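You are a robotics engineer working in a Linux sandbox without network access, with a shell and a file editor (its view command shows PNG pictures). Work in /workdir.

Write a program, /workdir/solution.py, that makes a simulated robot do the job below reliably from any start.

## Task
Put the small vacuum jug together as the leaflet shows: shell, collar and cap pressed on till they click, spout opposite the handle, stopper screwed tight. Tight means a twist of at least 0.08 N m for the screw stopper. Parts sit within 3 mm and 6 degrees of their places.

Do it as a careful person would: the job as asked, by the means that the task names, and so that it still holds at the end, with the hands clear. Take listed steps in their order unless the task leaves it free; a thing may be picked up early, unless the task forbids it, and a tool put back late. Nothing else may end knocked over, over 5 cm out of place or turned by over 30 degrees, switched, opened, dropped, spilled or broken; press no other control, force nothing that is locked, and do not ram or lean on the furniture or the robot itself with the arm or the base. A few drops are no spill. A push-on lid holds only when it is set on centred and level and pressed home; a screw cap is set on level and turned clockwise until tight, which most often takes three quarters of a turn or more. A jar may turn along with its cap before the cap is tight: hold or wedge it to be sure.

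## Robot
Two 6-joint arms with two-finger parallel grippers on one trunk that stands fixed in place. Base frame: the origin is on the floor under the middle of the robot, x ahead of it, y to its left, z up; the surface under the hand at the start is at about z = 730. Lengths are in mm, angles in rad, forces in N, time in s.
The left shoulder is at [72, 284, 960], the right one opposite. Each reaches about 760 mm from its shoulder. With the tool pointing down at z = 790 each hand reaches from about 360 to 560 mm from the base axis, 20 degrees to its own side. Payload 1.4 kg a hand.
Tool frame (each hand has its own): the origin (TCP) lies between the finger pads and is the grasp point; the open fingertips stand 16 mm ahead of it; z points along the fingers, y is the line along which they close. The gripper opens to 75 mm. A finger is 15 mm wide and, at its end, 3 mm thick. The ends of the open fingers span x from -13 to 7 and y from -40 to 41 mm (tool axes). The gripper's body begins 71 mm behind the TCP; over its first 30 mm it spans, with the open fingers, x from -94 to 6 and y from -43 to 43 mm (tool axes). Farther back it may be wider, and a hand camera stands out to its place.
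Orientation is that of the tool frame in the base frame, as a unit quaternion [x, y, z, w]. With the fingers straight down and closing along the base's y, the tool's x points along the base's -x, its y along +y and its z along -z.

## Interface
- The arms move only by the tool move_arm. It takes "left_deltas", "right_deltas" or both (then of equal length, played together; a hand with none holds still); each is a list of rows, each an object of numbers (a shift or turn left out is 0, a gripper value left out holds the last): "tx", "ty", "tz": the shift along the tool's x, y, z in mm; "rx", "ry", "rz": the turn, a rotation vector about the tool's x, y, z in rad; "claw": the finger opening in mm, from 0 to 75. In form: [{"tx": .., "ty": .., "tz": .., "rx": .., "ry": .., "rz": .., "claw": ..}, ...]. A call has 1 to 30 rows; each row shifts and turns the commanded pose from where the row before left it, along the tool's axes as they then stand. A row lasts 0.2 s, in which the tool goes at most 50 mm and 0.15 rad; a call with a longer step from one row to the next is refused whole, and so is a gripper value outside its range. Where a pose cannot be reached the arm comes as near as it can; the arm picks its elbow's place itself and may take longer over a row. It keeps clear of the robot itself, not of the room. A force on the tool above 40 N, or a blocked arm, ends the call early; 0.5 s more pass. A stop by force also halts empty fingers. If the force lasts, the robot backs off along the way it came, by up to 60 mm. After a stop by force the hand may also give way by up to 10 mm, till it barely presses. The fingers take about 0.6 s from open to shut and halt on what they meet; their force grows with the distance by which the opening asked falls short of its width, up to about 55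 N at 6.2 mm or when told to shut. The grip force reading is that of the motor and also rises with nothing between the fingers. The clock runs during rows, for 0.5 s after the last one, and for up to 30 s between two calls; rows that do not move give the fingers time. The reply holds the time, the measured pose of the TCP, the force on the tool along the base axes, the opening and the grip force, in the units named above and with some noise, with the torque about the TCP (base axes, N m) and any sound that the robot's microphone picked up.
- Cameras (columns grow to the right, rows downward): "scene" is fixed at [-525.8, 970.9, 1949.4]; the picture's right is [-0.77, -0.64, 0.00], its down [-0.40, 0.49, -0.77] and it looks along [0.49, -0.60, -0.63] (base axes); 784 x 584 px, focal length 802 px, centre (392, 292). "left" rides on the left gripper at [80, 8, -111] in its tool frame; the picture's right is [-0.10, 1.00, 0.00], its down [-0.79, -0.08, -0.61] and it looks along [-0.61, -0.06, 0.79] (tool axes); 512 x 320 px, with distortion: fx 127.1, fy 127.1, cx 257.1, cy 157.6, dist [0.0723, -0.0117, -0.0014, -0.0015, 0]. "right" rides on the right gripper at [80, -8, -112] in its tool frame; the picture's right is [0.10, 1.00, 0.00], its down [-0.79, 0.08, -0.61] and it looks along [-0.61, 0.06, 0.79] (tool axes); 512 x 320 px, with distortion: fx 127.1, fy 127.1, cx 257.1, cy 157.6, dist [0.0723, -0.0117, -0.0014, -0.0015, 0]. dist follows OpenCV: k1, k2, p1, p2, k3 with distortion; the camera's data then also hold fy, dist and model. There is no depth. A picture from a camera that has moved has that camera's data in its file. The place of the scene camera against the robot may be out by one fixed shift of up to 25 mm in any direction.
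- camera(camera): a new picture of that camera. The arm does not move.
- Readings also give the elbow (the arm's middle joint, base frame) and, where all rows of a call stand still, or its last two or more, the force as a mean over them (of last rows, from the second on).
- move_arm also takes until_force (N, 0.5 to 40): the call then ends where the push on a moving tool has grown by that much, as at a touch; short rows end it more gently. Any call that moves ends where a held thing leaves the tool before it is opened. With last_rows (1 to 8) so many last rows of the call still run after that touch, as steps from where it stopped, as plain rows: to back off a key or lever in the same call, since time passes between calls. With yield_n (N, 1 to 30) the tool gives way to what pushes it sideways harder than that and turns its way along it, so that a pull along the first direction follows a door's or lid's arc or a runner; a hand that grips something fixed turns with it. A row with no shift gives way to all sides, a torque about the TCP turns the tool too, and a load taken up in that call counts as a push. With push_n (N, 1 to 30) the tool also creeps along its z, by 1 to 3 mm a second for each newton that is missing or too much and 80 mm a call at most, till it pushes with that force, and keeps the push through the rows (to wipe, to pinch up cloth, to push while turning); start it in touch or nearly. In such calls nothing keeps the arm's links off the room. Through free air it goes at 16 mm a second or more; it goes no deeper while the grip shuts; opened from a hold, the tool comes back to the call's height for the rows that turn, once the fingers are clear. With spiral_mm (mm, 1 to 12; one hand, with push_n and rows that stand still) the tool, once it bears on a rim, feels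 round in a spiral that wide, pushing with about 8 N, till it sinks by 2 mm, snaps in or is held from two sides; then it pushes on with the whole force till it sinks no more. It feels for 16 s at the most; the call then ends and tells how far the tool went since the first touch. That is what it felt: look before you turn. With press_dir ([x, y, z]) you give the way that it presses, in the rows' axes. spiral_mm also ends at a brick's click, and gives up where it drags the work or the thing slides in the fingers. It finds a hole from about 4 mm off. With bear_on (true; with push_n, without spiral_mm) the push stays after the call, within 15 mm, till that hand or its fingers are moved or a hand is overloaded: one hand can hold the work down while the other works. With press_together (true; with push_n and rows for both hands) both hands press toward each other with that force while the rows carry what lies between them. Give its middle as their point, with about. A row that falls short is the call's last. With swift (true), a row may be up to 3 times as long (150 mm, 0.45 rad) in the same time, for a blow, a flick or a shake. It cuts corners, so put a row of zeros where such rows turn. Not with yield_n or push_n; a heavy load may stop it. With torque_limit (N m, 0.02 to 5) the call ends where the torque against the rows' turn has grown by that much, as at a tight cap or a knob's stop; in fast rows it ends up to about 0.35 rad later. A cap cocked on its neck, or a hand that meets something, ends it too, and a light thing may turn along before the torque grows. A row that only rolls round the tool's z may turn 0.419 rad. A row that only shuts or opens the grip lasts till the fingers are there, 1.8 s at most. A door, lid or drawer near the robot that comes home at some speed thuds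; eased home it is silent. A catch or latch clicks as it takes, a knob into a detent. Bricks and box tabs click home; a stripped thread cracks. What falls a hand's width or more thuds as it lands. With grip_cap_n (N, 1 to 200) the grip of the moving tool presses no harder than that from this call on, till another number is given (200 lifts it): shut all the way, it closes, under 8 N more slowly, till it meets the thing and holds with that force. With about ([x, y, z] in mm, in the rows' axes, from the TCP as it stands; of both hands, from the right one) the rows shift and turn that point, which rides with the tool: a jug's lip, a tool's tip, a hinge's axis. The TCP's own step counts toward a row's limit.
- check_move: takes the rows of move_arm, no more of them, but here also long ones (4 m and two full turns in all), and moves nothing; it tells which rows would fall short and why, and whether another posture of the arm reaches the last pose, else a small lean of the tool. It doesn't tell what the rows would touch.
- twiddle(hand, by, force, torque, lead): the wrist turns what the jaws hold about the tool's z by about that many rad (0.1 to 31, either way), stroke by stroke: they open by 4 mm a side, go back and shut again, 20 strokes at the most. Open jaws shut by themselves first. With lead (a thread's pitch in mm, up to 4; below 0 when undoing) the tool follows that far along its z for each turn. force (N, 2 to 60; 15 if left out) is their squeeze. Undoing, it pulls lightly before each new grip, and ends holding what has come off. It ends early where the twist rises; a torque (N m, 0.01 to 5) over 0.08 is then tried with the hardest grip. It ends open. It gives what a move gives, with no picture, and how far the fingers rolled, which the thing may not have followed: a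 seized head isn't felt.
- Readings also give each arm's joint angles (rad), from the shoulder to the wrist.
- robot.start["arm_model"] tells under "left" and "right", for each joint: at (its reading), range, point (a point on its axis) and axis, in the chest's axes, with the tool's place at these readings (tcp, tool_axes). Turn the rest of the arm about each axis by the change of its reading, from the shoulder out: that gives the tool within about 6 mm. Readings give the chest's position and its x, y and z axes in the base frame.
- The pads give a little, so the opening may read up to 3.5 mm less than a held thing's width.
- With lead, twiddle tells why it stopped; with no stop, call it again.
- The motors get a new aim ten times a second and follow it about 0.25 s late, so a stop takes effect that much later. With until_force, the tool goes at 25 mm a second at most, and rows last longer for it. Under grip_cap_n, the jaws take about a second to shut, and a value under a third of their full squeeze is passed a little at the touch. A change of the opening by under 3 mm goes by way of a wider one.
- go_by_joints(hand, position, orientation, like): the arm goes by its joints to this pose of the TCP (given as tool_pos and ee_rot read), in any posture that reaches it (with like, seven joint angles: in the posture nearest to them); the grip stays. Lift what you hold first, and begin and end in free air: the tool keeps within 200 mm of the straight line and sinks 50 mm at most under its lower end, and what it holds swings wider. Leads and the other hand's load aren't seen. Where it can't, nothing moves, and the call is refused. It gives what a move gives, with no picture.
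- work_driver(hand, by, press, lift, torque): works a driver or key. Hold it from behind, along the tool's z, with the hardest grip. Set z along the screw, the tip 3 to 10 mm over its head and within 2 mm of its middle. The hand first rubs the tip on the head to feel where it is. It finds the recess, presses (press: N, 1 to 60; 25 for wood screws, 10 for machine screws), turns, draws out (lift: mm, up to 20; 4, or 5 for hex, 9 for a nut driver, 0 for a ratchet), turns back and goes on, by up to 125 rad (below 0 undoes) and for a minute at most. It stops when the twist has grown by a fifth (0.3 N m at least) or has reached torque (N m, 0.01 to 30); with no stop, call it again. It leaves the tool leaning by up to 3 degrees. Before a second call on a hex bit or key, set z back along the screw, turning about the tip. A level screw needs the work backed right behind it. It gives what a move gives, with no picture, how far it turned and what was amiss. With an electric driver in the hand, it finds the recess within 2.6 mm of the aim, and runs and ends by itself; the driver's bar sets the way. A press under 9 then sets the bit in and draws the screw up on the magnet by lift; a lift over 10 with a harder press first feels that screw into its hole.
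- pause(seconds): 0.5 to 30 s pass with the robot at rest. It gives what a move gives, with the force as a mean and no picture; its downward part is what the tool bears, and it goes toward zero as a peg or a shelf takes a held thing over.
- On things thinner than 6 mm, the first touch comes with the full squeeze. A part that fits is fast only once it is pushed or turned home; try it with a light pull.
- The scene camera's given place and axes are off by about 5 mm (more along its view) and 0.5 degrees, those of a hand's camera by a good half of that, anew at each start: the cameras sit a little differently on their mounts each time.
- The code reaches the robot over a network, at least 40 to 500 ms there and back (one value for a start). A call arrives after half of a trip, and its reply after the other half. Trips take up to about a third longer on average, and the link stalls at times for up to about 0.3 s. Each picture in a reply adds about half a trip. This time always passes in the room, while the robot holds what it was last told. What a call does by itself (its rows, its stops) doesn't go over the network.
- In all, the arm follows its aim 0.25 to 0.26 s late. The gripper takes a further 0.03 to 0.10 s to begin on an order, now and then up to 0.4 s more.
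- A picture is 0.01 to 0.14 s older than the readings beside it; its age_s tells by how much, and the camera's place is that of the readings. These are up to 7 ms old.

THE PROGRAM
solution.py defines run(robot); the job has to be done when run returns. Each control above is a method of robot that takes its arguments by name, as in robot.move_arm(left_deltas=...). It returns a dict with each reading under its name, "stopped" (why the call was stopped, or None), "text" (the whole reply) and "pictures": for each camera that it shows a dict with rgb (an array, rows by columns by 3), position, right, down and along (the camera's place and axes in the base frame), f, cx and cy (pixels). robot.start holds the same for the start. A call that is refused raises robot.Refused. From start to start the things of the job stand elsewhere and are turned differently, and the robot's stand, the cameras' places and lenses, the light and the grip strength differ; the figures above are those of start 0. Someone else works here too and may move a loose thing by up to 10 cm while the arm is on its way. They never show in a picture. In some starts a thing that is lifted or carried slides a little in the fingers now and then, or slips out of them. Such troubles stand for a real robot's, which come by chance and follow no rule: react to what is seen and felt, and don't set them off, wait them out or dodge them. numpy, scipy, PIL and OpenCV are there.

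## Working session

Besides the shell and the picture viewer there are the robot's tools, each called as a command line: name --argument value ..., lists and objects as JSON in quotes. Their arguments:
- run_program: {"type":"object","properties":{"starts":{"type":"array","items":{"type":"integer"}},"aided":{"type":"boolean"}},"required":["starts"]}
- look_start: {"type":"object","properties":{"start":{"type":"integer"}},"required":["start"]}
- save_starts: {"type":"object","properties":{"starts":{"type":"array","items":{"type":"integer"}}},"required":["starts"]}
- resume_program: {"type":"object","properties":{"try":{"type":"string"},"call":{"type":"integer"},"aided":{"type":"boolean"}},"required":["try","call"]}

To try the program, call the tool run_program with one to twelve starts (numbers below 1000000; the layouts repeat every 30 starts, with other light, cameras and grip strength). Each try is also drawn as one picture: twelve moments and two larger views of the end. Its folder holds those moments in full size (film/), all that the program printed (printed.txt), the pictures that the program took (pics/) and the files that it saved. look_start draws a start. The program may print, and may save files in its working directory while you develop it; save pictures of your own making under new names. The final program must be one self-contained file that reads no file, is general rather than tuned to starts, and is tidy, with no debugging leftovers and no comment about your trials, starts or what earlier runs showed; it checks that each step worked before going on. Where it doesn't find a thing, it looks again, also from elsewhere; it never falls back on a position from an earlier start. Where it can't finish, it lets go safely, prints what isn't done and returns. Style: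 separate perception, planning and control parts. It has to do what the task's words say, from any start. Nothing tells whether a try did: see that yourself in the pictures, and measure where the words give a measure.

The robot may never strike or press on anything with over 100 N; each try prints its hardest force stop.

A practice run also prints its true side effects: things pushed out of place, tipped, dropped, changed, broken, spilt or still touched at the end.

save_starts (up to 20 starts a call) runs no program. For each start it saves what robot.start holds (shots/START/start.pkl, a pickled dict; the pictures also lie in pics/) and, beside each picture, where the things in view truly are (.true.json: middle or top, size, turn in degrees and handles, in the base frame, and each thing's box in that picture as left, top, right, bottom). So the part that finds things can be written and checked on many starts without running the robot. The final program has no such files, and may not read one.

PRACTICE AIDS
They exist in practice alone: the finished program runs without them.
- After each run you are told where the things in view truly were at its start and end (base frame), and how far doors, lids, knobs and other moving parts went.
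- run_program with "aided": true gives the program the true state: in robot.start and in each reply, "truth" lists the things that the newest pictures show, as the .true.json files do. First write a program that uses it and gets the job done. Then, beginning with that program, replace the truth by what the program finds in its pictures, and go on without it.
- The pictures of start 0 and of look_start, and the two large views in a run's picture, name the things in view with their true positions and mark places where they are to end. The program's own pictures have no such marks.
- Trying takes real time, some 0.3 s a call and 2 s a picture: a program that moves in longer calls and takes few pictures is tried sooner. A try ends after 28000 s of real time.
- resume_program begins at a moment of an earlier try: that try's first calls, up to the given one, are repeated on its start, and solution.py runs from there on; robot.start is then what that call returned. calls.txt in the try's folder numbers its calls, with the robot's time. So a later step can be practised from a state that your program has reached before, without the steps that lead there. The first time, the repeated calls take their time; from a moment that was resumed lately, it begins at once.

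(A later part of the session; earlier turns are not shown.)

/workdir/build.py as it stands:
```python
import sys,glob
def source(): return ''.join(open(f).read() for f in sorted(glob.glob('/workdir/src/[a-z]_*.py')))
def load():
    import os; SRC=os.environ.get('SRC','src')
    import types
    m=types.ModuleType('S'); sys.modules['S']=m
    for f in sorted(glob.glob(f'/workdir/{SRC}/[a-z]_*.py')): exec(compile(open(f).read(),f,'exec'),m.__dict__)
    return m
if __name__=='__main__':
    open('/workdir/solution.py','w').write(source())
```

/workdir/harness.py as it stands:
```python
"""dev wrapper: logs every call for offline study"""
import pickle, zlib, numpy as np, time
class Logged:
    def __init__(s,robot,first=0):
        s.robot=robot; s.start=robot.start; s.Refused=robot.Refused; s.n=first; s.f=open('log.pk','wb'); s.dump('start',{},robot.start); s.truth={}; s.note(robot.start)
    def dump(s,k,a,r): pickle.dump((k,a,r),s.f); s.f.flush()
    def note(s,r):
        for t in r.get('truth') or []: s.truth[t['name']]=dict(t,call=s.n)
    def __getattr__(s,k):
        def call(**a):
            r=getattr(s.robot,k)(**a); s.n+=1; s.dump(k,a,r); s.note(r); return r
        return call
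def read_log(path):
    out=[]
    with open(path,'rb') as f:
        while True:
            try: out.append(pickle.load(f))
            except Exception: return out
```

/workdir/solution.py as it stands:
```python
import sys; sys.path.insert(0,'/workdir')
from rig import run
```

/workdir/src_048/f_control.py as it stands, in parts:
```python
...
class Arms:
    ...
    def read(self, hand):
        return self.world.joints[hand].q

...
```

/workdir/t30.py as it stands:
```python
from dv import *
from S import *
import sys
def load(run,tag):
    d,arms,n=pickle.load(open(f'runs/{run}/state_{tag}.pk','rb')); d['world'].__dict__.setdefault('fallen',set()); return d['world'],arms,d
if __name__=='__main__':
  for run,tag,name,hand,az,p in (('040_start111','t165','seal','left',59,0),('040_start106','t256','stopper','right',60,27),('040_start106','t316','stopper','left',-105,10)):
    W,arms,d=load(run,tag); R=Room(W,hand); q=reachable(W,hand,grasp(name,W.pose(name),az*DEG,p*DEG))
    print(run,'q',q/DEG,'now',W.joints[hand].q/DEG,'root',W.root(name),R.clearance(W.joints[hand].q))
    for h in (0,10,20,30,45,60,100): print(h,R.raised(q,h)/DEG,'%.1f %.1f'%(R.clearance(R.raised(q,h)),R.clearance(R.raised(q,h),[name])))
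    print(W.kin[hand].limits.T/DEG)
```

```bash
cd /workdir; export OMP_NUM_THREADS=1; sed -n '/^\[33\]/,/^\[56\]/p' runs/048_start215/out.txt | cut -c1-150 | head -30; timeout 300 python t66.py 215:seal
```

```text
[33] go/travel/take_over l [371.7 -71.2 820.9] F [-0.1 0.3 -0.5] gap 49.9  
[33] #RIG failed kdir/rig.py", line 24, in let_fall
    j.go(h,best[1]); j.p('#RIG lets',name,'fall from',int(best[0]),'tilt',int(W.pose(name).tilt/DEG))
    ~~~~^^^^^^^^^^^
  File "/workdir/src/g_job.py", line 157, in go
    raise Trouble("no free way for the %s arm" % hand)
S.Trouble: no free way for the left arm

[33] STATE fell_seal t=143 cpu=22 rss=373
[34] recover/free_hands/relax l [371.9 -71.6 820.7] F [-0.2 -0.7 -0.2] gap 49.9  
[35]   look left seal 0.88/1.0 foot 0.85/1.0  pinch[-1.1 1.0 12.6] {seal -45 12.6 -1.4 178} | true [392.0 -71.0] z795-849 t120 err [-12.3 1.1 -0.8]
[36] put_down/go/travel l [368.0 -32.9 830.2] F [1.4 -6.9 -1.7] gap 49.9  
[37] put_down/go/travel l [371.4 -48.6 773.0] F [0.7 -1.2 3.0] gap 49.9  
[38]   look left seal 0.84/1.0 foot 0.89/1.0  pinch[-0.7 0.9 12.3] {seal -44 12.3 -1.1 -175} | true [385.0 -51.0] z761-772 t0 err [-12.5 1.9 0.2]
[39] put_down/settle/sway l [371.1 -48.3 753.8] F [1.0 -2.8 -0.6] gap 49.9  
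[40] put_down/glide/sway l [372.3 -50.6 744.7] F [0.9 1.5 0.2] gap 49.9  
[41] put_down/glide/sway l [371.4 -50.5 743.5] F [0.5 0.9 0.9] gap 49.9  
[42] put_down/glide/sway l [371.6 -50.3 742.9] F [-0.3 -0.3 -0.3] gap 49.9  
[43] put_down/let_go/relax l [372.2 -50.1 743.3] F [0.3 -0.4 -1.8] gap 49.9  
[44] put_down/let_go/fingers l [372.3 -50.0 743.2] F [-0.3 2.2 -0.1] gap 74.9  
[45] free_hands/put_down/let_go l [372.3 -51.1 776.6] F [-1.0 -0.3 -3.1] gap 74.9  
[46]   look left seal 0.82/1.0 foot 0.86/1.0  | true [386.0 -50.0] z730-740 t0 err [-12.7 0.2 0.1]
[47] recover/free_hands/fingers l [373.4 -51.4 776.8] F [0.0 0.8 -3.3] gap 74.9  
[48] recover/free_hands/relax r [265.5 -484.9 1095.5] F [0.7 -0.1 -0.2] gap 74.9  
[49] recover/free_hands/fingers r [265.5 -484.9 1095.5] F [0.6 -0.1 -0.5] gap 74.9  
[53] outlooks/park/travel l [419.9 135.8 1102.2] F [3.5 -4.4 4.8] gap 74.9  
[54] outlooks/park/travel l [263.0 471.3 1088.2] F [3.6 1.3 3.6] gap 74.9  
[55]   look scene foot 0.80/0.2 seal 0.77/0.7  | true [386.0 -50.0] z730-740 t0 err [-13.2 0.9 0.0]
[55]   look left foot 0.87/1.0 seal 0.81/1.0  | true [386.0 -50.0] z730-740 t0 err [-13.1 0.4 0.2]
[55]   look scene foot 0.94/0.3 seal 0.88/1.0  | true [386.0 -50.0] z730-740 t0 err [-13.1 0.4 0.2]
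  left ['seal'] 0.8/d166/t89/0 0.6/d160/t89/0 0.7/d185/t89/0 0.7/d190/t89/180 0.2/d186/t89/-24 0.2/d199/t89/-126
  left ['seal'] 0.9/d166/t89/0 0.2/d184/t89/0 0.3/d200/t89/-126 -0.0/d187/t89/-24 0.3/d189/t89/180
  left ['seal'] 0.8/d166/t89/0 0.4/d200/t89/-126 -0.2/d187/t89/-24 -0.2/d183/t89/0 -0.1/d188/t89/180
  left ['seal'] 0.9/d166/t89/0 0.6/d201/t89/-126 -0.4/d187/t89/-24 -0.3/d188/t89/180
  right ['seal'] 0.9/d166/t89/0 0.1/d201/t89/-126 -0.3/d188/t89/180
  scene ['seal'] 0.9/d166/t89/0 -0.3/d188/t89/180
  scene ['seal'] 0.9/d166/t89/0 -0.3/d188/t89/180 -2.0/d13/t0/0
215 seal true t0 y-73 moved 32 pics 7 ['seal'] 52s
```

```bash
cd /workdir; sed -n '/^\[17[0-9]\]/p' runs/048_start214/out.txt | cut -c1-170; grep -h "STOP" runs/04[4-8]_*/out.txt | cut -c1-190 | head -20; python - <<'E'
from harness import read_log
L=read_log('/workdir/runs/048_start214/log.pk')
for k in (174,175,176,177): print(k,L[k][0],len(L[k][1].get('left_deltas',[])),L[k][2]['text'][:600].replace('\n',' | '))
E
```

```text
[170] outlooks/<genexpr>/travel r [377.5 -530.7 875.6] F [-1.3 0.0 2.6] gap 74.6  
[172] outlooks/park/travel r [288.1 -487.0 1104.4] F [0.3 1.5 -3.5] gap 74.6  
[173] outlooks/<genexpr>/travel l [731.0 87.6 1024.5] F [0.7 -1.1 2.2] gap 74.8  
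[174] outlooks/<genexpr>/travel l [725.7 8.9 981.0] F [-0.7 0.9 0.2] gap 74.8  
[176] outlooks/<genexpr>/travel l [688.4 74.6 935.0] F [-3.9 1.0 -0.9] gap 74.8 STOP stopped in row 8 (left hand): the arm was blocked; the commanded pose is now the meas
[177] <genexpr>/travel/take_over l [684.8 75.0 927.8] F [-7.0 2.0 -2.0] gap 74.8  
[177] trouble in recover stopped in row 8 (left hand): the arm was blocked; the commanded pose is now the measured one  infu(325,1 z721-777 y30 t85)
[177] trouble stopped in row 8 (left hand): the arm was blocked; the commanded pose is now the measured one  infu(325,1 z721-777 y30 t85)
[178] recover/free_hands/relax l [685.1 74.9 930.5] F [5.5 -1.4 0.9] gap 74.8  
[179] recover/free_hands/fingers l [685.0 74.9 930.3] F [4.7 -0.1 0.9] gap 74.8  
[444] step/press/sway r  off[-0.2 1.1 -0.6] lean[-0.2 -0.0] F [-0.5 -0.5 1.8] gap 58.7 STOP stopped in row 10 (right hand): the arm was blocked; the commanded pose is now the measured one HE
[293] put_down/go/travel r [490.2 -210.4 860.5] F [-6.6 -1.5 -1.2] gap 0.0 STOP stopped in row 7 (right hand): the held thing left the tool; the commanded pose is now the measured one 
[916] press_shoulder/press/sway r  off[0.4 0.2 0.1] lean[0.1 0.1] F [-0.7 -1.0 2.5] gap 75.0 STOP stopped in row 10 (right hand): the arm was blocked (hand on something outside); the command
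[1015] press_shoulder/press/sway r  off[0.2 -0.0 0.0] lean[-0.1 -0.0] F [-0.5 -0.3 2.1] gap 75.0 STOP stopped in row 10 (right hand): the arm was blocked (hand on something outside); the com
[1037] press_again/press/sway r  off[0.2 -0.0 0.0] lean[0.4 0.2] off[-5.1 0.8 -3.1] lean[0.7 0.1] F [-0.1 0.3 3.5] gap 58.1 STOP stopped in row 10 (right hand): the arm was blocked; the comm
[1104] press_shoulder/press/sway r  off[0.2 0.0 0.0] lean[-0.3 0.3] F [-0.9 -1.5 1.0] gap 75.0 STOP stopped in row 10 (right hand): the arm was blocked (hand on something outside); the comma
[1148] press_shoulder/press/sway r  off[0.1 0.0 -0.0] lean[-0.3 0.7] F [-0.9 -1.4 1.5] gap 75.0 STOP stopped in row 10 (right hand): the arm was blocked (hand on something outside); the comm
[443] bring/go/travel r [376.9 -91.5 963.8] F [-0.3 0.7 1.8] gap 22.4 STOP stopped in row 12 (right hand): the held thing left the tool; the commanded pose is now the measured one HEARD ['th
[248] insist/step/take l [400.2 -211.0 786.5] F [3.0 -4.2 0.0] gap 16.1 STOP stopped in row 6 (left hand): the held thing left the tool; the commanded pose is now the measured one 
[451] bring/go/travel r [410.2 -378.6 849.3] F [-0.2 0.2 1.8] gap 19.4 STOP stopped in row 7 (right hand): the held thing left the tool; the commanded pose is now the measured one 
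[445] bring/go/travel r [391.2 -268.5 895.8] F [1.0 -0.2 2.7] gap 23.2 STOP stopped in row 13 (right hand): the held thing left the tool; the commanded pose is now the measured one HEARD ['t
[337] put_down/go/travel r [520.8 -147.0 844.1] F [2.8 0.3 0.0] gap 0.0 STOP stopped in row 10 (right hand): the held thing left the tool; the commanded pose is now the measured one 
[157] go/travel r [350.1 -203.2 855.3] F [0.2 1.0 -0.3] gap 58.2 STOP stopped in row 11 (right hand): the arm was blocked (forearm on something outside); the commanded pose is now the measur
[176] outlooks/<genexpr>/travel l [688.4 74.6 935.0] F [-3.9 1.0 -0.9] gap 74.8 STOP stopped in row 8 (left hand): the arm was blocked; the commanded pose is now the measured one 
174 move_arm 4 time: 613.6 | left_tool_pos: [724.4, 11.1, 969.1] | left_ee_rot: [0.759, 0.391, 0.11, 0.509] | left_ft_force: [-0.7, 0.9, 0.2] | left_ft_torque: [0.06, 0.12, 0.06] | left_finger_gap: 74.8 | left_grip_force: 0.0 | left_joint angles: [0.363, 1.196, 0.0, 0.468, 0.443, 1.115, -1.564] | left_elbow: [308.0, 204.9, 1057.0] | right_tool_pos: [271.5, -478.6, 1106.0] | right_ee_rot: [0.331, 0.895, -0.101, 0.28] | right_ft_force: [-0.3, 0.8, -2.1] | right_ft_torque: [-0.1, 0.01, 0.01] | right_finger_gap: 74.6 | right_grip_force: 0.1 | right_joint angles: [-0.702, -0.264, 0.0, 1.606, 1.194, 1.571, 0.007] | right_elbow: [22.9, -269.0, 12
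175 camera 0 taken
176 move_arm 8 time: 620.7 | left_tool_pos: [684.3, 80.1, 920.2] | left_ee_rot: [0.803, 0.429, 0.105, 0.4] | left_ft_force: [-3.9, 1.0, -0.9] | left_ft_torque: [0.0, 0.04, 0.01] | left_finger_gap: 74.8 | left_grip_force: 0.0 | left_joint angles: [0.307, 0.946, 0.0, 0.965, 0.45, 1.189, -1.696] | left_elbow: [282.9, 229.0, 1115.1] | right_tool_pos: [271.7, -478.7, 1106.6] | right_ee_rot: [0.331, 0.895, -0.102, 0.28] | right_ft_force: [-1.2, -0.3, -0.1] | right_ft_torque: [-0.03, 0.03, -0.01] | right_finger_gap: 74.6 | right_grip_force: 0.0 | right_joint angles: [-0.702, -0.262, 0.0, 1.604, 1.196, 1.571, 0.005] | right_elbow: [22.9, -269.0, 1
177 go_by_joints 0 time: 621.9 | left_tool_pos: [680.3, 80.3, 913.3] | left_ee_rot: [0.805, 0.431, 0.1, 0.395] | left_ft_force: [-7.0, 2.0, -2.0] | left_ft_torque: [-0.04, 0.0, -0.03] | left_finger_gap: 74.8 | left_grip_force: 0.0 | left_joint angles: [0.309, 0.942, 0.0, 0.984, 0.447, 1.19, -1.696] | left_elbow: [282.9, 229.0, 1115.1] | right_tool_pos: [271.7, -478.7, 1106.6] | right_ee_rot: [0.331, 0.895, -0.102, 0.28] | right_ft_force: [-0.2, 0.9, 0.4] | right_ft_torque: [-0.01, -0.04, 0.04] | right_finger_gap: 74.6 | right_grip_force: 0.1 | right_joint angles: [-0.702, -0.262, 0.0, 1.604, 1.194, 1.571, 0.005] | right_elbow: [22.9, -269.0, 1
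```

```bash
cd /workdir; python - <<'E'
from t30 import *
import json
W=pickle.load(open('runs/048_start214/state_fell_infuser.pk','rb'))[0]['world']; print(np.unique(W.known.round(-1),axis=0).tolist())
for s in (214%30,):
    for t in json.load(open(f'shots/{s}/pics/000_scene.true.json'))['things']: print({k:v for k,v in t.items() if k in('name','centre','size','yaw','foot_top_z','tilt')})
E
```

```text
[[340.0, -80.0], [350.0, -80.0], [360.0, -190.0], [380.0, 60.0], [420.0, 270.0], [440.0, -70.0], [530.0, 150.0], [560.0, -80.0], [560.0, 30.0], [560.0, 40.0], [640.0, 160.0], [660.0, 50.0]]
{'name': 'jug foot', 'centre': [365.0, 57.0, 741.0], 'size': [108.0, 108.0, 23.0], 'yaw': 52.0, 'tilt': 0, 'foot_top_z': [730.0, 753.0]}
{'name': 'buffer ring', 'centre': [652.0, 46.0, 738.0], 'size': [54.0, 54.0, 16.0], 'yaw': -172.0, 'tilt': 0, 'foot_top_z': [730.0, 746.0]}
{'name': 'silvered liner', 'centre': [519.0, 148.0, 805.0], 'size': [80.0, 80.0, 150.0], 'yaw': 85.0, 'tilt': 0, 'foot_top_z': [730.0, 880.0]}
{'name': 'sealing ring', 'centre': [545.0, 30.0, 735.0], 'size': [51.0, 51.0, 10.0], 'yaw': -19.0, 'tilt': 0, 'foot_top_z': [730.0, 740.0]}
{'name': 'tea infuser', 'centre': [550.0, -88.0, 770.0], 'size': [41.0, 41.0, 80.0], 'yaw': 94.0, 'tilt': 0, 'foot_top_z': [730.0, 810.0]}
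{'name': 'steel shell', 'centre': [386.0, 262.0, 804.0], 'size': [151.0, 107.0, 148.0], 'yaw': 0.0, 'tilt': 0, 'foot_top_z': [730.0, 878.0]}
{'name': 'pouring collar', 'centre': [628.0, 147.0, 750.0], 'size': [76.0, 59.0, 41.0], 'yaw': -75.0, 'tilt': 0, 'foot_top_z': [730.0, 771.0]}
{'name': 'screw stopper', 'centre': [348.0, -193.0, 743.0], 'size': [54.0, 54.0, 27.0], 'yaw': -29.0, 'tilt': 0, 'foot_top_z': [730.0, 757.0]}
{'name': 'steel cap', 'centre': [323.0, -86.0, 737.0], 'size': [60.0, 60.0, 15.0], 'yaw': -91.0, 'tilt': 0, 'foot_top_z': [730.0, 745.0]}
```

View /workdir/runs/048_start214/o_217_scene.jpg

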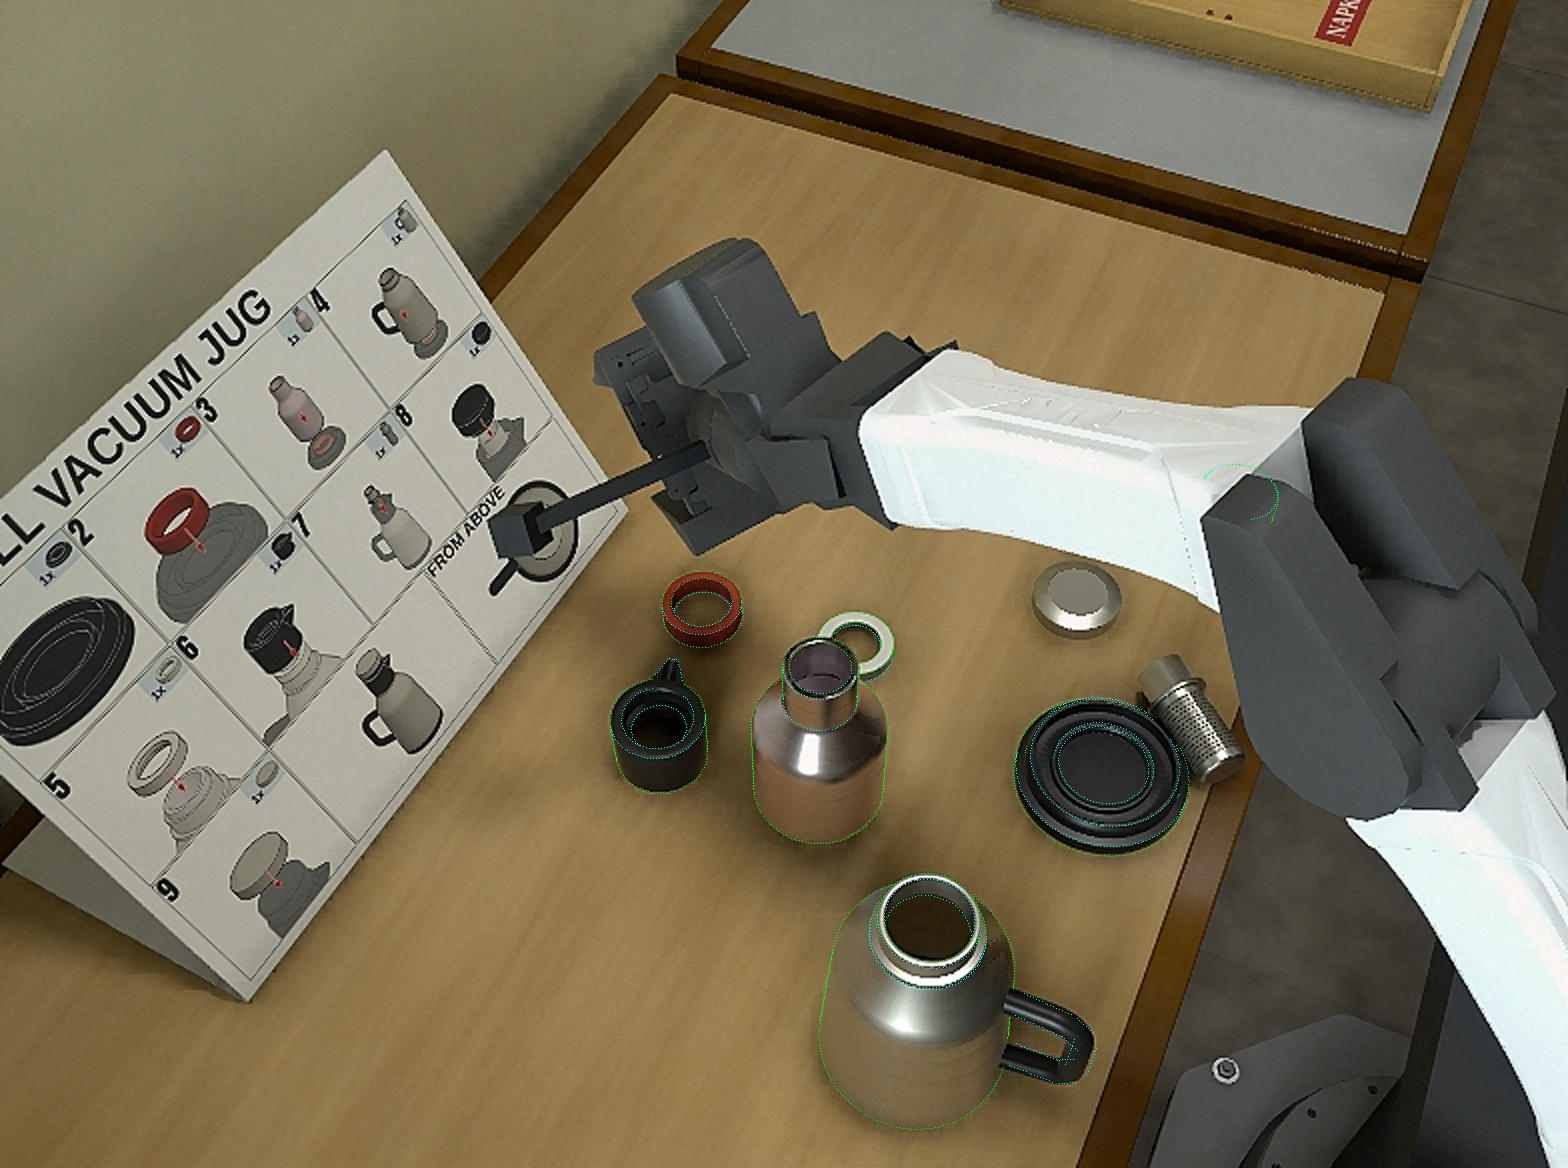

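```bash
cd /workdir; python build.py; cat > tidy.py <<'E'
import ast,re,collections,builtins,symtable
s=open('/workdir/solution.py').read(); t=ast.parse(s)
words=collections.Counter(re.findall(r'\w+',re.sub(r'""".*?"""|#[^\n]*','',s,flags=re.S)))
defs=[n.name for n in ast.walk(t) if isinstance(n,(ast.FunctionDef,ast.ClassDef))]+[x.id for n in ast.walk(t) if isinstance(n,ast.Assign) for tt in n.targets for x in ast.walk(tt) if isinstance(x,ast.Name)]+[x.attr for n in ast.walk(t) if isinstance(n,ast.Assign) for tt in n.targets for x in ast.walk(tt) if isinstance(x,ast.Attribute)]
print('once:',[d for d in set(defs) if words[d]<2])
g={}; exec(compile(s,'s','exec'),g)
def walk(tb):
    for y in tb.get_symbols():
        if y.is_global() and y.is_referenced() and y.get_name() not in g and not hasattr(builtins,y.get_name()): print('undefined',tb.get_name(),y.get_name())
    for c in tb.get_children(): walk(c)
walk(symtable.symtable(s,'s','exec'))
for f in ast.walk(t):
    if isinstance(f,ast.FunctionDef):
        st={x.id for x in ast.walk(f) if isinstance(x,ast.Name) and isinstance(x.ctx,ast.Store)}|{a.arg for a in f.args.args}; ld={x.id for x in ast.walk(f) if isinstance(x,ast.Name) and isinstance(x.ctx,ast.Load)}
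        if st-ld-{'_','self'}: print('unused',f.name,st-ld-{'_','self'})
print(len(s.splitlines()),'lines, longest',max(map(len,s.splitlines())), 'over 125:',sum(len(l)>125 for l in s.splitlines()))
print([l.strip() for l in s.splitlines() if re.search(r'\bprint\(|\bopen\(|import ',l)])
E
python tidy.py; grep -n "fallen" solution.py | cut -c1-170; rm -rf src_049; cp -r src src_049
```

```text
once: ['__matmul__', 'run']
undefined top k
undefined top r
2627 lines, longest 146 over 125: 32
['import contextlib', 'import copy', 'import functools', 'import itertools', 'from typing import NamedTuple', 'import cv2', 'import numpy as np', 'from scipy.spatial import ConvexHull', 'from scipy.spatial.distance import cdist', 'from scipy.spatial.transform import Rotation', 'print("Trouble with the %s: %s" % (name, trouble))', 'print("Stopped: %s" % trouble)', 'print("Not done: " + ", ".join(left) if left else "The jug is put together.")']
512:        self.fallen = {}                         # parts that may not stand upright, with the places where they were lost
678:        """Gives up a part that may have fallen. The foot is never lifted far enough to tip."""
680:            self.fallen[name] = self.pose(name).p[None, :2] if name in self.parent else self.fallen.get(name, self.known)
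1102:            rests = [resting(name, np.zeros(2), turn) for turn in (attitudes(name, 12) if name in world.fallen else [np.eye(3)])]
1132:        places = np.vstack([self.world.fallen.get(name, self.world.known) for name in self.world.missing()] + [[400, 0]])
1147:        """What a fallen part's nearness to where it was lost adds to a score. It will be examined, so a faint lead may do."""
1148:        if name not in self.world.fallen:
1150:        away = np.linalg.norm(self.world.fallen[name] - middle_of(name, pose)[:2], axis=1).min()
1186:    """The likeliest rests of a fallen part round a place, each fitted to the pictures: (support, filter's memory)."""
1209:    """Gives a fallen part the attitude that pictures from near by bear out best, and tells how well they do."""
1679:    """The best (cost, Move) for a fallen part: a grip that allows a quarter turn toward upright, or else any grip."""
1704:    """A free place near by where the hand can stand the part that it holds; a fallen one, as upright as can be."""
1708:    for lean in (0, SHAPES[name].lying, np.pi) if name in world.fallen else (0,):
2064:        world.known = np.vstack([world.known] + [world.pose(name).p[:2] for name in world.loose() if name not in world.fallen])
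2117:        """Finds out how a fallen part has come to rest."""
2205:        if name not in world.fallen:
2452:        """Gives a fallen part a quarter turn: a light one by the wrist, a heavy one swings upright in a loose grip."""
2457:            raise Trouble("no arm can take the fallen " + name)
2475:                return self.world.fallen.pop(name)
2587:            if name in self.world.fallen:
```

run_program --starts '[300,301,302,303,304,305,306,307,308,309,310,311]'

```text
start 300: the program ran to its end; ended at 1320 s after 532 calls; force stops 0; side effects: none; picture: runs/049_start300/film.png
truly, at the start (base frame, mm): jug foot middle [389.0, -37.0, 741.0], turned 40.0 degrees; buffer ring middle [243.0, -129.0, 738.0], turned 104.0 degrees; silvered liner middle [273.0, 138.0, 805.0], turned -15.0 degrees; sealing ring middle [236.0, -37.0, 735.0], turned -136.0 degrees; tea infuser middle [217.0, -250.0, 770.0], turned -115.0 degrees; steel shell middle [346.0, 356.0, 804.0], turned -85.0 degrees; pouring collar middle [476.0, -299.0, 750.0], turned -160.0 degrees; screw stopper middle [374.0, -249.0, 743.0], turned 11.0 degrees; steel cap middle [332.0, -368.0, 737.0], turned 87.0 degrees; leaflet middle [677.0, 46.0, 863.0], turned -86.0 degrees
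truly, at the end (base frame, mm): jug foot middle [390.0, -38.0, 741.0], turned 34.0 degrees; steel shell middle [407.0, -24.0, 816.0], turned -142.0 degrees; pouring collar middle [383.0, -43.0, 897.0], turned -142.0 degrees; screw stopper middle [390.0, -38.0, 923.0], turned -132.0 degrees; steel cap middle [390.0, -38.0, 934.0], turned 162.0 degrees
Trouble with the cap: the cap is not where it should be
The jug is put together.

start 301: the program ran to its end; ended at 1578 s after 647 calls; force stops 0; side effects: none; picture: runs/049_start301/film.png
truly, at the start (base frame, mm): jug foot middle [325.0, 44.0, 741.0], turned -179.0 degrees; buffer ring middle [439.0, 75.0, 738.0], turned 95.0 degrees; silvered liner middle [575.0, 262.0, 805.0], turned -176.0 degrees; sealing ring middle [293.0, 189.0, 735.0], turned -77.0 degrees; tea infuser middle [481.0, -154.0, 770.0], turned 110.0 degrees; steel shell middle [382.0, 337.0, 804.0], turned -124.0 degrees; pouring collar middle [263.0, -251.0, 750.0], turned -114.0 degrees; screw stopper middle [458.0, -256.0, 743.0], turned -45.0 degrees; steel cap middle [368.0, -105.0, 737.0], turned -23.0 degrees
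truly, at the end (base frame, mm): jug foot middle [325.0, 44.0, 741.0], turned 180.0 degrees; steel shell middle [344.0, 55.0, 816.0], turned -151.0 degrees; pouring collar middle [317.0, 40.0, 897.0], turned -153.0 degrees; screw stopper middle [325.0, 44.0, 923.0], turned -170.0 degrees; steel cap middle [325.0, 44.0, 934.0], turned 1.0 degrees
Trouble with the liner: the liner is not where it should be
Trouble with the liner: cannot find the liner
The jug is put together.

start 302: the program ran to its end; ended at 1379 s after 601 calls; force stops 0; side effects: none; picture: runs/049_start302/film.png
truly, at the start (base frame, mm): jug foot middle [317.0, 11.0, 741.0], turned 13.0 degrees; buffer ring middle [451.0, 311.0, 738.0], turned -72.0 degrees; silvered liner middle [405.0, 164.0, 805.0], turned -150.0 degrees; sealing ring middle [277.0, -294.0, 735.0], turned 98.0 degrees; tea infuser middle [543.0, -32.0, 770.0], turned 102.0 degrees; steel shell middle [286.0, 416.0, 804.0], turned 91.0 degrees; pouring collar middle [344.0, -142.0, 750.0], turned 125.0 degrees; screw stopper middle [538.0, -311.0, 743.0], turned -154.0 degrees; steel cap middle [368.0, -355.0, 737.0], turned 24.0 degrees
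truly, at the end (base frame, mm): jug foot middle [318.0, 12.0, 741.0], turned 8.0 degrees; steel shell middle [312.0, -9.0, 816.0], turned 75.0 degrees; pouring collar middle [320.0, 20.0, 897.0], turned 75.0 degrees; screw stopper middle [318.0, 12.0, 923.0], turned 71.0 degrees; steel cap middle [318.0, 12.0, 934.0], turned 88.0 degrees
Trouble with the buffer: the buffer does not go on the foot
The jug is put together.

start 303: the program ran to its end; ended at 1090 s after 453 calls; force stops 0; side effects: none; picture: runs/049_start303/film.png
truly, at the start (base frame, mm): jug foot middle [440.0, 105.0, 741.0], turned 59.0 degrees; buffer ring middle [304.0, 213.0, 738.0], turned -79.0 degrees; silvered liner middle [513.0, 251.0, 805.0], turned -35.0 degrees; sealing ring middle [421.0, -81.0, 735.0], turned 125.0 degrees; tea infuser middle [550.0, -41.0, 770.0], turned 144.0 degrees; steel shell middle [303.0, 406.0, 804.0], turned 157.0 degrees; pouring collar middle [291.0, 5.0, 750.0], turned -178.0 degrees; screw stopper middle [406.0, -210.0, 743.0], turned 5.0 degrees; steel cap middle [539.0, -351.0, 737.0], turned -178.0 degrees; leaflet middle [718.0, 99.0, 863.0], turned -91.0 degrees
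truly, at the end (base frame, mm): jug foot middle [437.0, 104.0, 741.0], turned 50.0 degrees; steel shell middle [444.0, 83.0, 816.0], turned 108.0 degrees; pouring collar middle [436.0, 113.0, 897.0], turned 99.0 degrees; screw stopper middle [437.0, 104.0, 923.0], turned -154.0 degrees; steel cap middle [437.0, 104.0, 934.0], turned -129.0 degrees
The jug is put together.

start 304: the program ran to its end; ended at 2466 s after 842 calls; force stops 0; side effects: none; picture: runs/049_start304/film.png
truly, at the start (base frame, mm): jug foot middle [365.0, 57.0, 741.0], turned 52.0 degrees; buffer ring middle [652.0, 46.0, 738.0], turned -172.0 degrees; silvered liner middle [519.0, 148.0, 805.0], turned 85.0 degrees; sealing ring middle [545.0, 30.0, 735.0], turned -19.0 degrees; tea infuser middle [550.0, -88.0, 770.0], turned 94.0 degrees; steel shell middle [386.0, 262.0, 804.0], turned 0.0 degrees; pouring collar middle [628.0, 147.0, 750.0], turned -75.0 degrees; screw stopper middle [348.0, -193.0, 743.0], turned -29.0 degrees; steel cap middle [323.0, -86.0, 737.0], turned -91.0 degrees
truly, at the end (base frame, mm): jug foot middle [365.0, 57.0, 741.0], turned 51.0 degrees; steel shell middle [351.0, 74.0, 816.0], turned -48.0 degrees; pouring collar middle [371.0, 50.0, 897.0], turned -50.0 degrees; screw stopper middle [365.0, 57.0, 923.0], turned -178.0 degrees; steel cap middle [365.0, 57.0, 934.0], turned -64.0 degrees
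Trouble with the buffer: the buffer is not where it should be
Trouble with the buffer: 'collar'
Trouble with the buffer: 'infuser'
Trouble with the buffer: 'collar'
Trouble with the buffer: it is not clear how the buffer lies
Trouble with the buffer: 'collar'
Trouble with the seal: the seal is not where it should be
The jug is put together.

start 305: the program ran to its end; ended at 1262 s after 517 calls; force stops 0; side effects: none; picture: runs/049_start305/film.png
truly, at the start (base frame, mm): jug foot middle [398.0, 201.0, 741.0], turned -8.0 degrees; buffer ring middle [383.0, -175.0, 738.0], turned -43.0 degrees; silvered liner middle [498.0, 20.0, 805.0], turned -26.0 degrees; sealing ring middle [605.0, 74.0, 735.0], turned -145.0 degrees; tea infuser middle [481.0, -184.0, 770.0], turned 72.0 degrees; steel shell middle [542.0, 374.0, 804.0], turned 113.0 degrees; pouring collar middle [628.0, -246.0, 750.0], turned 138.0 degrees; screw stopper middle [532.0, -103.0, 743.0], turned 146.0 degrees; steel cap middle [480.0, -348.0, 737.0], turned -120.0 degrees
truly, at the end (base frame, mm): jug foot middle [383.0, -46.0, 741.0], turned -9.0 degrees; steel shell middle [371.0, -64.0, 816.0], turned 57.0 degrees; pouring collar middle [388.0, -39.0, 897.0], turned 56.0 degrees; screw stopper middle [383.0, -46.0, 923.0], turned -22.0 degrees; steel cap middle [383.0, -46.0, 934.0], turned -81.0 degrees
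Trouble with the collar: stopped in row 6 (right hand): the held thing left the tool; the commanded pose is now the measured one
The jug is put together.

start 306: the program ran to its end; ended at 1345 s after 516 calls; force stops 0; side effects: none; picture: runs/049_start306/film.png
truly, at the start (base frame, mm): jug foot middle [609.0, -18.0, 741.0], turned 102.0 degrees; buffer ring middle [635.0, 248.0, 738.0], turned -25.0 degrees; silvered liner middle [516.0, 263.0, 805.0], turned 19.0 degrees; sealing ring middle [367.0, -83.0, 735.0], turned 72.0 degrees; tea infuser middle [460.0, -336.0, 770.0], turned -90.0 degrees; steel shell middle [482.0, 413.0, 804.0], turned 175.0 degrees; pouring collar middle [387.0, 181.0, 750.0], turned -158.0 degrees; screw stopper middle [740.0, -96.0, 743.0], turned 158.0 degrees; steel cap middle [460.0, -245.0, 737.0], turned -5.0 degrees
truly, at the end (base frame, mm): jug foot middle [391.0, 38.0, 741.0], turned 102.0 degrees; tea infuser middle [390.0, 37.0, 890.0], turned -48.0 degrees; steel shell middle [407.0, 22.0, 816.0], turned 135.0 degrees; pouring collar middle [385.0, 45.0, 897.0], turned 133.0 degrees; screw stopper middle [762.0, -92.0, 743.0], turned 132.0 degrees; steel cap middle [460.0, -245.0, 737.0], turned -5.0 degrees
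Trouble with the liner: stopped in row 9 (left hand): the held thing left the tool; the commanded pose is now the measured one
Trouble with the shell: stopped in row 8 (left hand): the held thing left the tool; the commanded pose is now the measured one
Trouble with the stopper: the fingers do not hold the stopper
Trouble with the stopper: the hand does not get to the stopper
Trouble with the stopper: no arm can bring the stopper to its place
Trouble with the stopper: no arm can bring the stopper to its place
Trouble with the stopper: no arm can bring the stopper to its place
Trouble with the stopper: no arm can bring the stopper to its place
Trouble with the stopper: no arm can bring the stopper to its place
Trouble with the stopper: no arm can bring the stopper to its place
Stopped: gave up on the stopper
Not done: stopper, cap

start 307: the program ran to its end; ended at 1070 s after 436 calls; force stops 0; side effects: none; picture: runs/049_start307/film.png
truly, at the start (base frame, mm): jug foot middle [362.0, -22.0, 741.0], turned 96.0 degrees; buffer ring middle [246.0, -8.0, 738.0], turned 78.0 degrees; silvered liner middle [456.0, 181.0, 805.0], turned 158.0 degrees; sealing ring middle [485.0, -329.0, 735.0], turned -3.0 degrees; tea infuser middle [353.0, -212.0, 770.0], turned -140.0 degrees; steel shell middle [340.0, 468.0, 804.0], turned -112.0 degrees; pouring collar middle [501.0, -45.0, 750.0], turned -28.0 degrees; screw stopper middle [247.0, -286.0, 743.0], turned 66.0 degrees; steel cap middle [560.0, -206.0, 737.0], turned -158.0 degrees; leaflet middle [687.0, 64.0, 863.0], turned -94.0 degrees
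truly, at the end (base frame, mm): jug foot middle [361.0, -22.0, 741.0], turned 94.0 degrees; steel shell middle [362.0, 0.0, 816.0], turned -92.0 degrees; pouring collar middle [360.0, -31.0, 897.0], turned -94.0 degrees; screw stopper middle [361.0, -22.0, 923.0], turned -131.0 degrees; steel cap middle [361.0, -22.0, 934.0], turned -129.0 degrees
The jug is put together.

start 308: the program ran to its end; ended at 1357 s after 560 calls; force stops 0; side effects: none; picture: runs/049_start308/film.png
truly, at the start (base frame, mm): jug foot middle [535.0, 34.0, 741.0], turned 84.0 degrees; buffer ring middle [413.0, 95.0, 738.0], turned -67.0 degrees; silvered liner middle [492.0, 265.0, 805.0], turned -118.0 degrees; sealing ring middle [546.0, -188.0, 735.0], turned 124.0 degrees; tea infuser middle [488.0, -282.0, 770.0], turned 121.0 degrees; steel shell middle [459.0, 477.0, 804.0], turned 45.0 degrees; pouring collar middle [360.0, -79.0, 750.0], turned -42.0 degrees; screw stopper middle [444.0, -372.0, 743.0], turned 80.0 degrees; steel cap middle [388.0, -187.0, 737.0], turned 57.0 degrees
truly, at the end (base frame, mm): jug foot middle [480.0, -21.0, 741.0], turned 67.0 degrees; steel shell middle [459.0, -14.0, 816.0], turned -17.0 degrees; pouring collar middle [488.0, -23.0, 897.0], turned -17.0 degrees; screw stopper middle [480.0, -21.0, 923.0], turned -58.0 degrees; steel cap middle [480.0, -21.0, 934.0], turned 71.0 degrees
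Trouble with the shell: the fingers do not hold the shell
Trouble with the shell: stopped in row 1 (left hand): the held thing left the tool; the commanded pose is now the measured one
The jug is put together.

start 309: the program ran to its end; ended at 1021 s after 455 calls; force stops 0; side effects: none; picture: runs/049_start309/film.png
truly, at the start (base frame, mm): jug foot middle [396.0, 89.0, 741.0], turned 170.0 degrees; buffer ring middle [473.0, 232.0, 738.0], turned -157.0 degrees; silvered liner middle [553.0, 338.0, 805.0], turned -29.0 degrees; sealing ring middle [469.0, -278.0, 735.0], turned -172.0 degrees; tea infuser middle [351.0, -282.0, 770.0], turned -1.0 degrees; steel shell middle [286.0, 386.0, 804.0], turned 33.0 degrees; pouring collar middle [529.0, -137.0, 750.0], turned 131.0 degrees; screw stopper middle [427.0, -88.0, 743.0], turned -68.0 degrees; steel cap middle [389.0, -367.0, 737.0], turned 113.0 degrees; leaflet middle [745.0, 22.0, 863.0], turned -89.0 degrees
truly, at the end (base frame, mm): jug foot middle [395.0, 93.0, 741.0], turned 163.0 degrees; steel shell middle [408.0, 111.0, 816.0], turned -125.0 degrees; pouring collar middle [390.0, 85.0, 897.0], turned -124.0 degrees; screw stopper middle [395.0, 93.0, 923.0], turned 123.0 degrees; steel cap middle [395.0, 93.0, 934.0], turned 175.0 degrees
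The jug is put together.

start 310: the program ran to its end; ended at 1193 s after 495 calls; force stops 0; side effects: none; picture: runs/049_start310/film.png
truly, at the start (base frame, mm): jug foot middle [495.0, 120.0, 741.0], turned 109.0 degrees; buffer ring middle [355.0, 345.0, 738.0], turned -91.0 degrees; silvered liner middle [471.0, 354.0, 805.0], turned 9.0 degrees; sealing ring middle [409.0, -67.0, 735.0], turned 139.0 degrees; tea infuser middle [451.0, -307.0, 770.0], turned -119.0 degrees; steel shell middle [602.0, 345.0, 804.0], turned 101.0 degrees; pouring collar middle [567.0, -79.0, 750.0], turned -101.0 degrees; screw stopper middle [330.0, 46.0, 743.0], turned -127.0 degrees; steel cap middle [564.0, -229.0, 737.0], turned 70.0 degrees
truly, at the end (base frame, mm): jug foot middle [491.0, 120.0, 741.0], turned 100.0 degrees; steel shell middle [482.0, 99.0, 816.0], turned 66.0 degrees; pouring collar middle [495.0, 128.0, 897.0], turned 65.0 degrees; screw stopper middle [491.0, 120.0, 923.0], turned 65.0 degrees; steel cap middle [491.0, 120.0, 934.0], turned 100.0 degrees
Trouble with the seal: the seal is not where it should be
The jug is put together.

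start 311: the program ran to its end; ended at 1244 s after 492 calls; force stops 0; side effects: none; picture: runs/049_start311/film.png
truly, at the start (base frame, mm): jug foot middle [485.0, 249.0, 741.0], turned -69.0 degrees; buffer ring middle [294.0, 302.0, 738.0], turned 71.0 degrees; silvered liner middle [307.0, 180.0, 805.0], turned -168.0 degrees; sealing ring middle [306.0, 390.0, 735.0], turned 50.0 degrees; tea infuser middle [477.0, -134.0, 770.0], turned -78.0 degrees; steel shell middle [358.0, 551.0, 804.0], turned 99.0 degrees; pouring collar middle [341.0, -149.0, 750.0], turned 90.0 degrees; screw stopper middle [535.0, 127.0, 743.0], turned -150.0 degrees; steel cap middle [259.0, 14.0, 737.0], turned 84.0 degrees; leaflet middle [722.0, 231.0, 863.0], turned -92.0 degrees
truly, at the end (base frame, mm): jug foot middle [484.0, 249.0, 741.0], turned -71.0 degrees; steel shell middle [484.0, 227.0, 816.0], turned 88.0 degrees; pouring collar middle [485.0, 258.0, 897.0], turned 87.0 degrees; screw stopper middle [484.0, 249.0, 923.0], turned 44.0 degrees; steel cap middle [484.0, 249.0, 934.0], turned 156.0 degrees
Trouble with the collar: the collar is not where it should be
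The jug is put together.
```

```bash
cd /workdir; ls runs/049_start303; ls runs/049_start303/pics | wc -l; ls runs/049_start303/pics | grep png | tr '\n' ' ' | cut -c1-2500; echo; head -5 runs/049_start303/calls.txt | cut -c1-300; cat runs/049_start303/pics/$(ls runs/049_start303/pics | grep json | sed -n 20p) | cut -c1-600
```

```text
calls.txt
film
film.png
pics
printed.txt
solution.py
230
000_left.png 000_right.png 000_scene.png 005_scene.png 008_left.png 011_left.png 014_left.png 018_right.png 021_right.png 024_right.png 025_scene.png 030_left.png 034_left.png 039_left.png 044_right.png 045_left.png 049_right.png 050_left.png 061_right.png 062_left.png 066_left.png 067_right.png 069_scene.png 073_left.png 076_left.png 082_left.png 086_right.png 087_left.png 091_right.png 092_left.png 105_right.png 106_left.png 110_left.png 111_right.png 112_scene.png 115_left.png 119_left.png 123_left.png 128_right.png 129_left.png 138_right.png 139_left.png 158_left.png 159_right.png 160_scene.png 164_left.png 168_left.png 172_left.png 176_right.png 177_left.png 179_right.png 180_left.png 185_right.png 186_left.png 191_left.png 192_right.png 193_scene.png 197_left.png 200_left.png 205_left.png 209_right.png 210_left.png 214_right.png 215_left.png 230_left.png 231_right.png 235_left.png 237_left.png 240_left.png 243_left.png 253_left.png 254_scene.png 257_left.png 260_left.png 269_left.png 272_right.png 273_left.png 279_right.png 280_left.png 286_right.png 287_left.png 291_left.png 292_right.png 293_scene.png 297_left.png 300_left.png 305_left.png 310_right.png 311_left.png 314_right.png 315_left.png 324_left.png 325_right.png 330_left.png 331_right.png 335_left.png 336_right.png 361_left.png 362_right.png 387_left.png 388_right.png 410_left.png 411_right.png 462_left.png 463_right.png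 464_scene.png 467_right.png 470_right.png 475_right.png 480_left.png 481_right.png 483_left.png 484_right.png 496_right.png 497_left.png 

1 5.3 s move_arm
2 10.4 s move_arm
3 10.6 s camera
4 23.0 s move_arm
5 23.3 s camera
{"position": [369.2, 139.3, 878.5], "right": [0.513, 0.8584, 0.002], "down": [0.6914, -0.4146, 0.5917], "along": [0.5087, -0.3022, -0.8062], "f": 127.1, "cx": 257.1, "cy": 157.6, "fy": 127.1, "dist": [0.0723, -0.0117, -0.0014, -0.0015, 0], "model": "radial", "age_s": 0.02}
```

View /workdir/runs/049_start303/film.png

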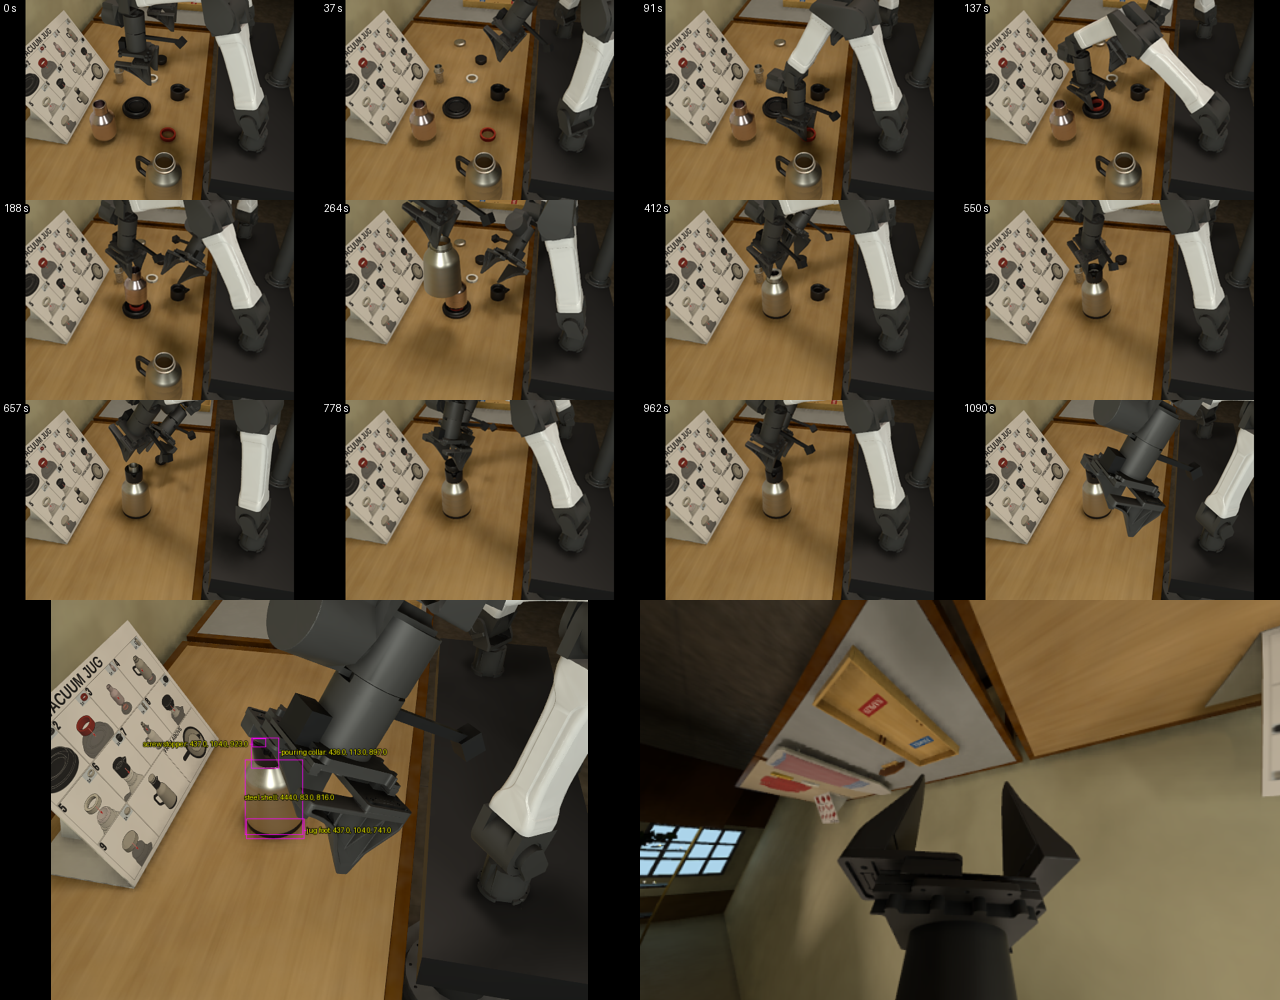

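```bash
cd /workdir; cat > pv.py <<'E'
"""sheet of a run's own pictures: python pv.py RUN cols names..."""
import sys,cv2,numpy as np
run,cols=sys.argv[1],int(sys.argv[2]); ims=[]
for n in sys.argv[3:]:
    im=cv2.imread(f'runs/{run}/pics/{n}.png'); im=cv2.resize(im[:, 56:456] if im.shape[1]==512 else im,(500,400),interpolation=cv2.INTER_CUBIC); im=(255*(im/255.)**0.7).astype(np.uint8); cv2.putText(im,n,(4,16),0,.6,(0,255,255),1); ims.append(im)
ims+=[0*ims[0]]*(-len(ims)%cols); cv2.imwrite('v.png',np.vstack([np.hstack(ims[i:i+cols]) for i in range(0,len(ims),cols)]))
E
python pv.py 049_start303 3 214_right 215_left 230_left 231_right 235_left 237_left 240_left 243_left 253_left; sed -n 228,256p runs/049_start303/calls.txt | tr '\n' ';'
```

```text
228 601.0 s camera;229 607.8 s move_arm;230 615.4 s move_arm;231 615.6 s camera;232 616.3 s camera;233 620.3 s move_arm;234 623.8 s move_arm;235 627.4 s move_arm;236 630.9 s move_arm;237 631.2 s camera;238 631.9 s camera;239 635.8 s move_arm;240 637.6 s move_arm;241 641.1 s move_arm;242 644.7 s move_arm;243 648.3 s move_arm;244 648.5 s camera;245 649.2 s camera;246 651.0 s move_arm;247 652.5 s move_arm;248 655.8 s move_arm;249 656.1 s camera;250 656.7 s camera;251 657.3 s camera;252 660.6 s move_arm;253 667.2 s move_arm;254 672.6 s move_arm;255 672.9 s camera;256 674.8 s move_arm;
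```

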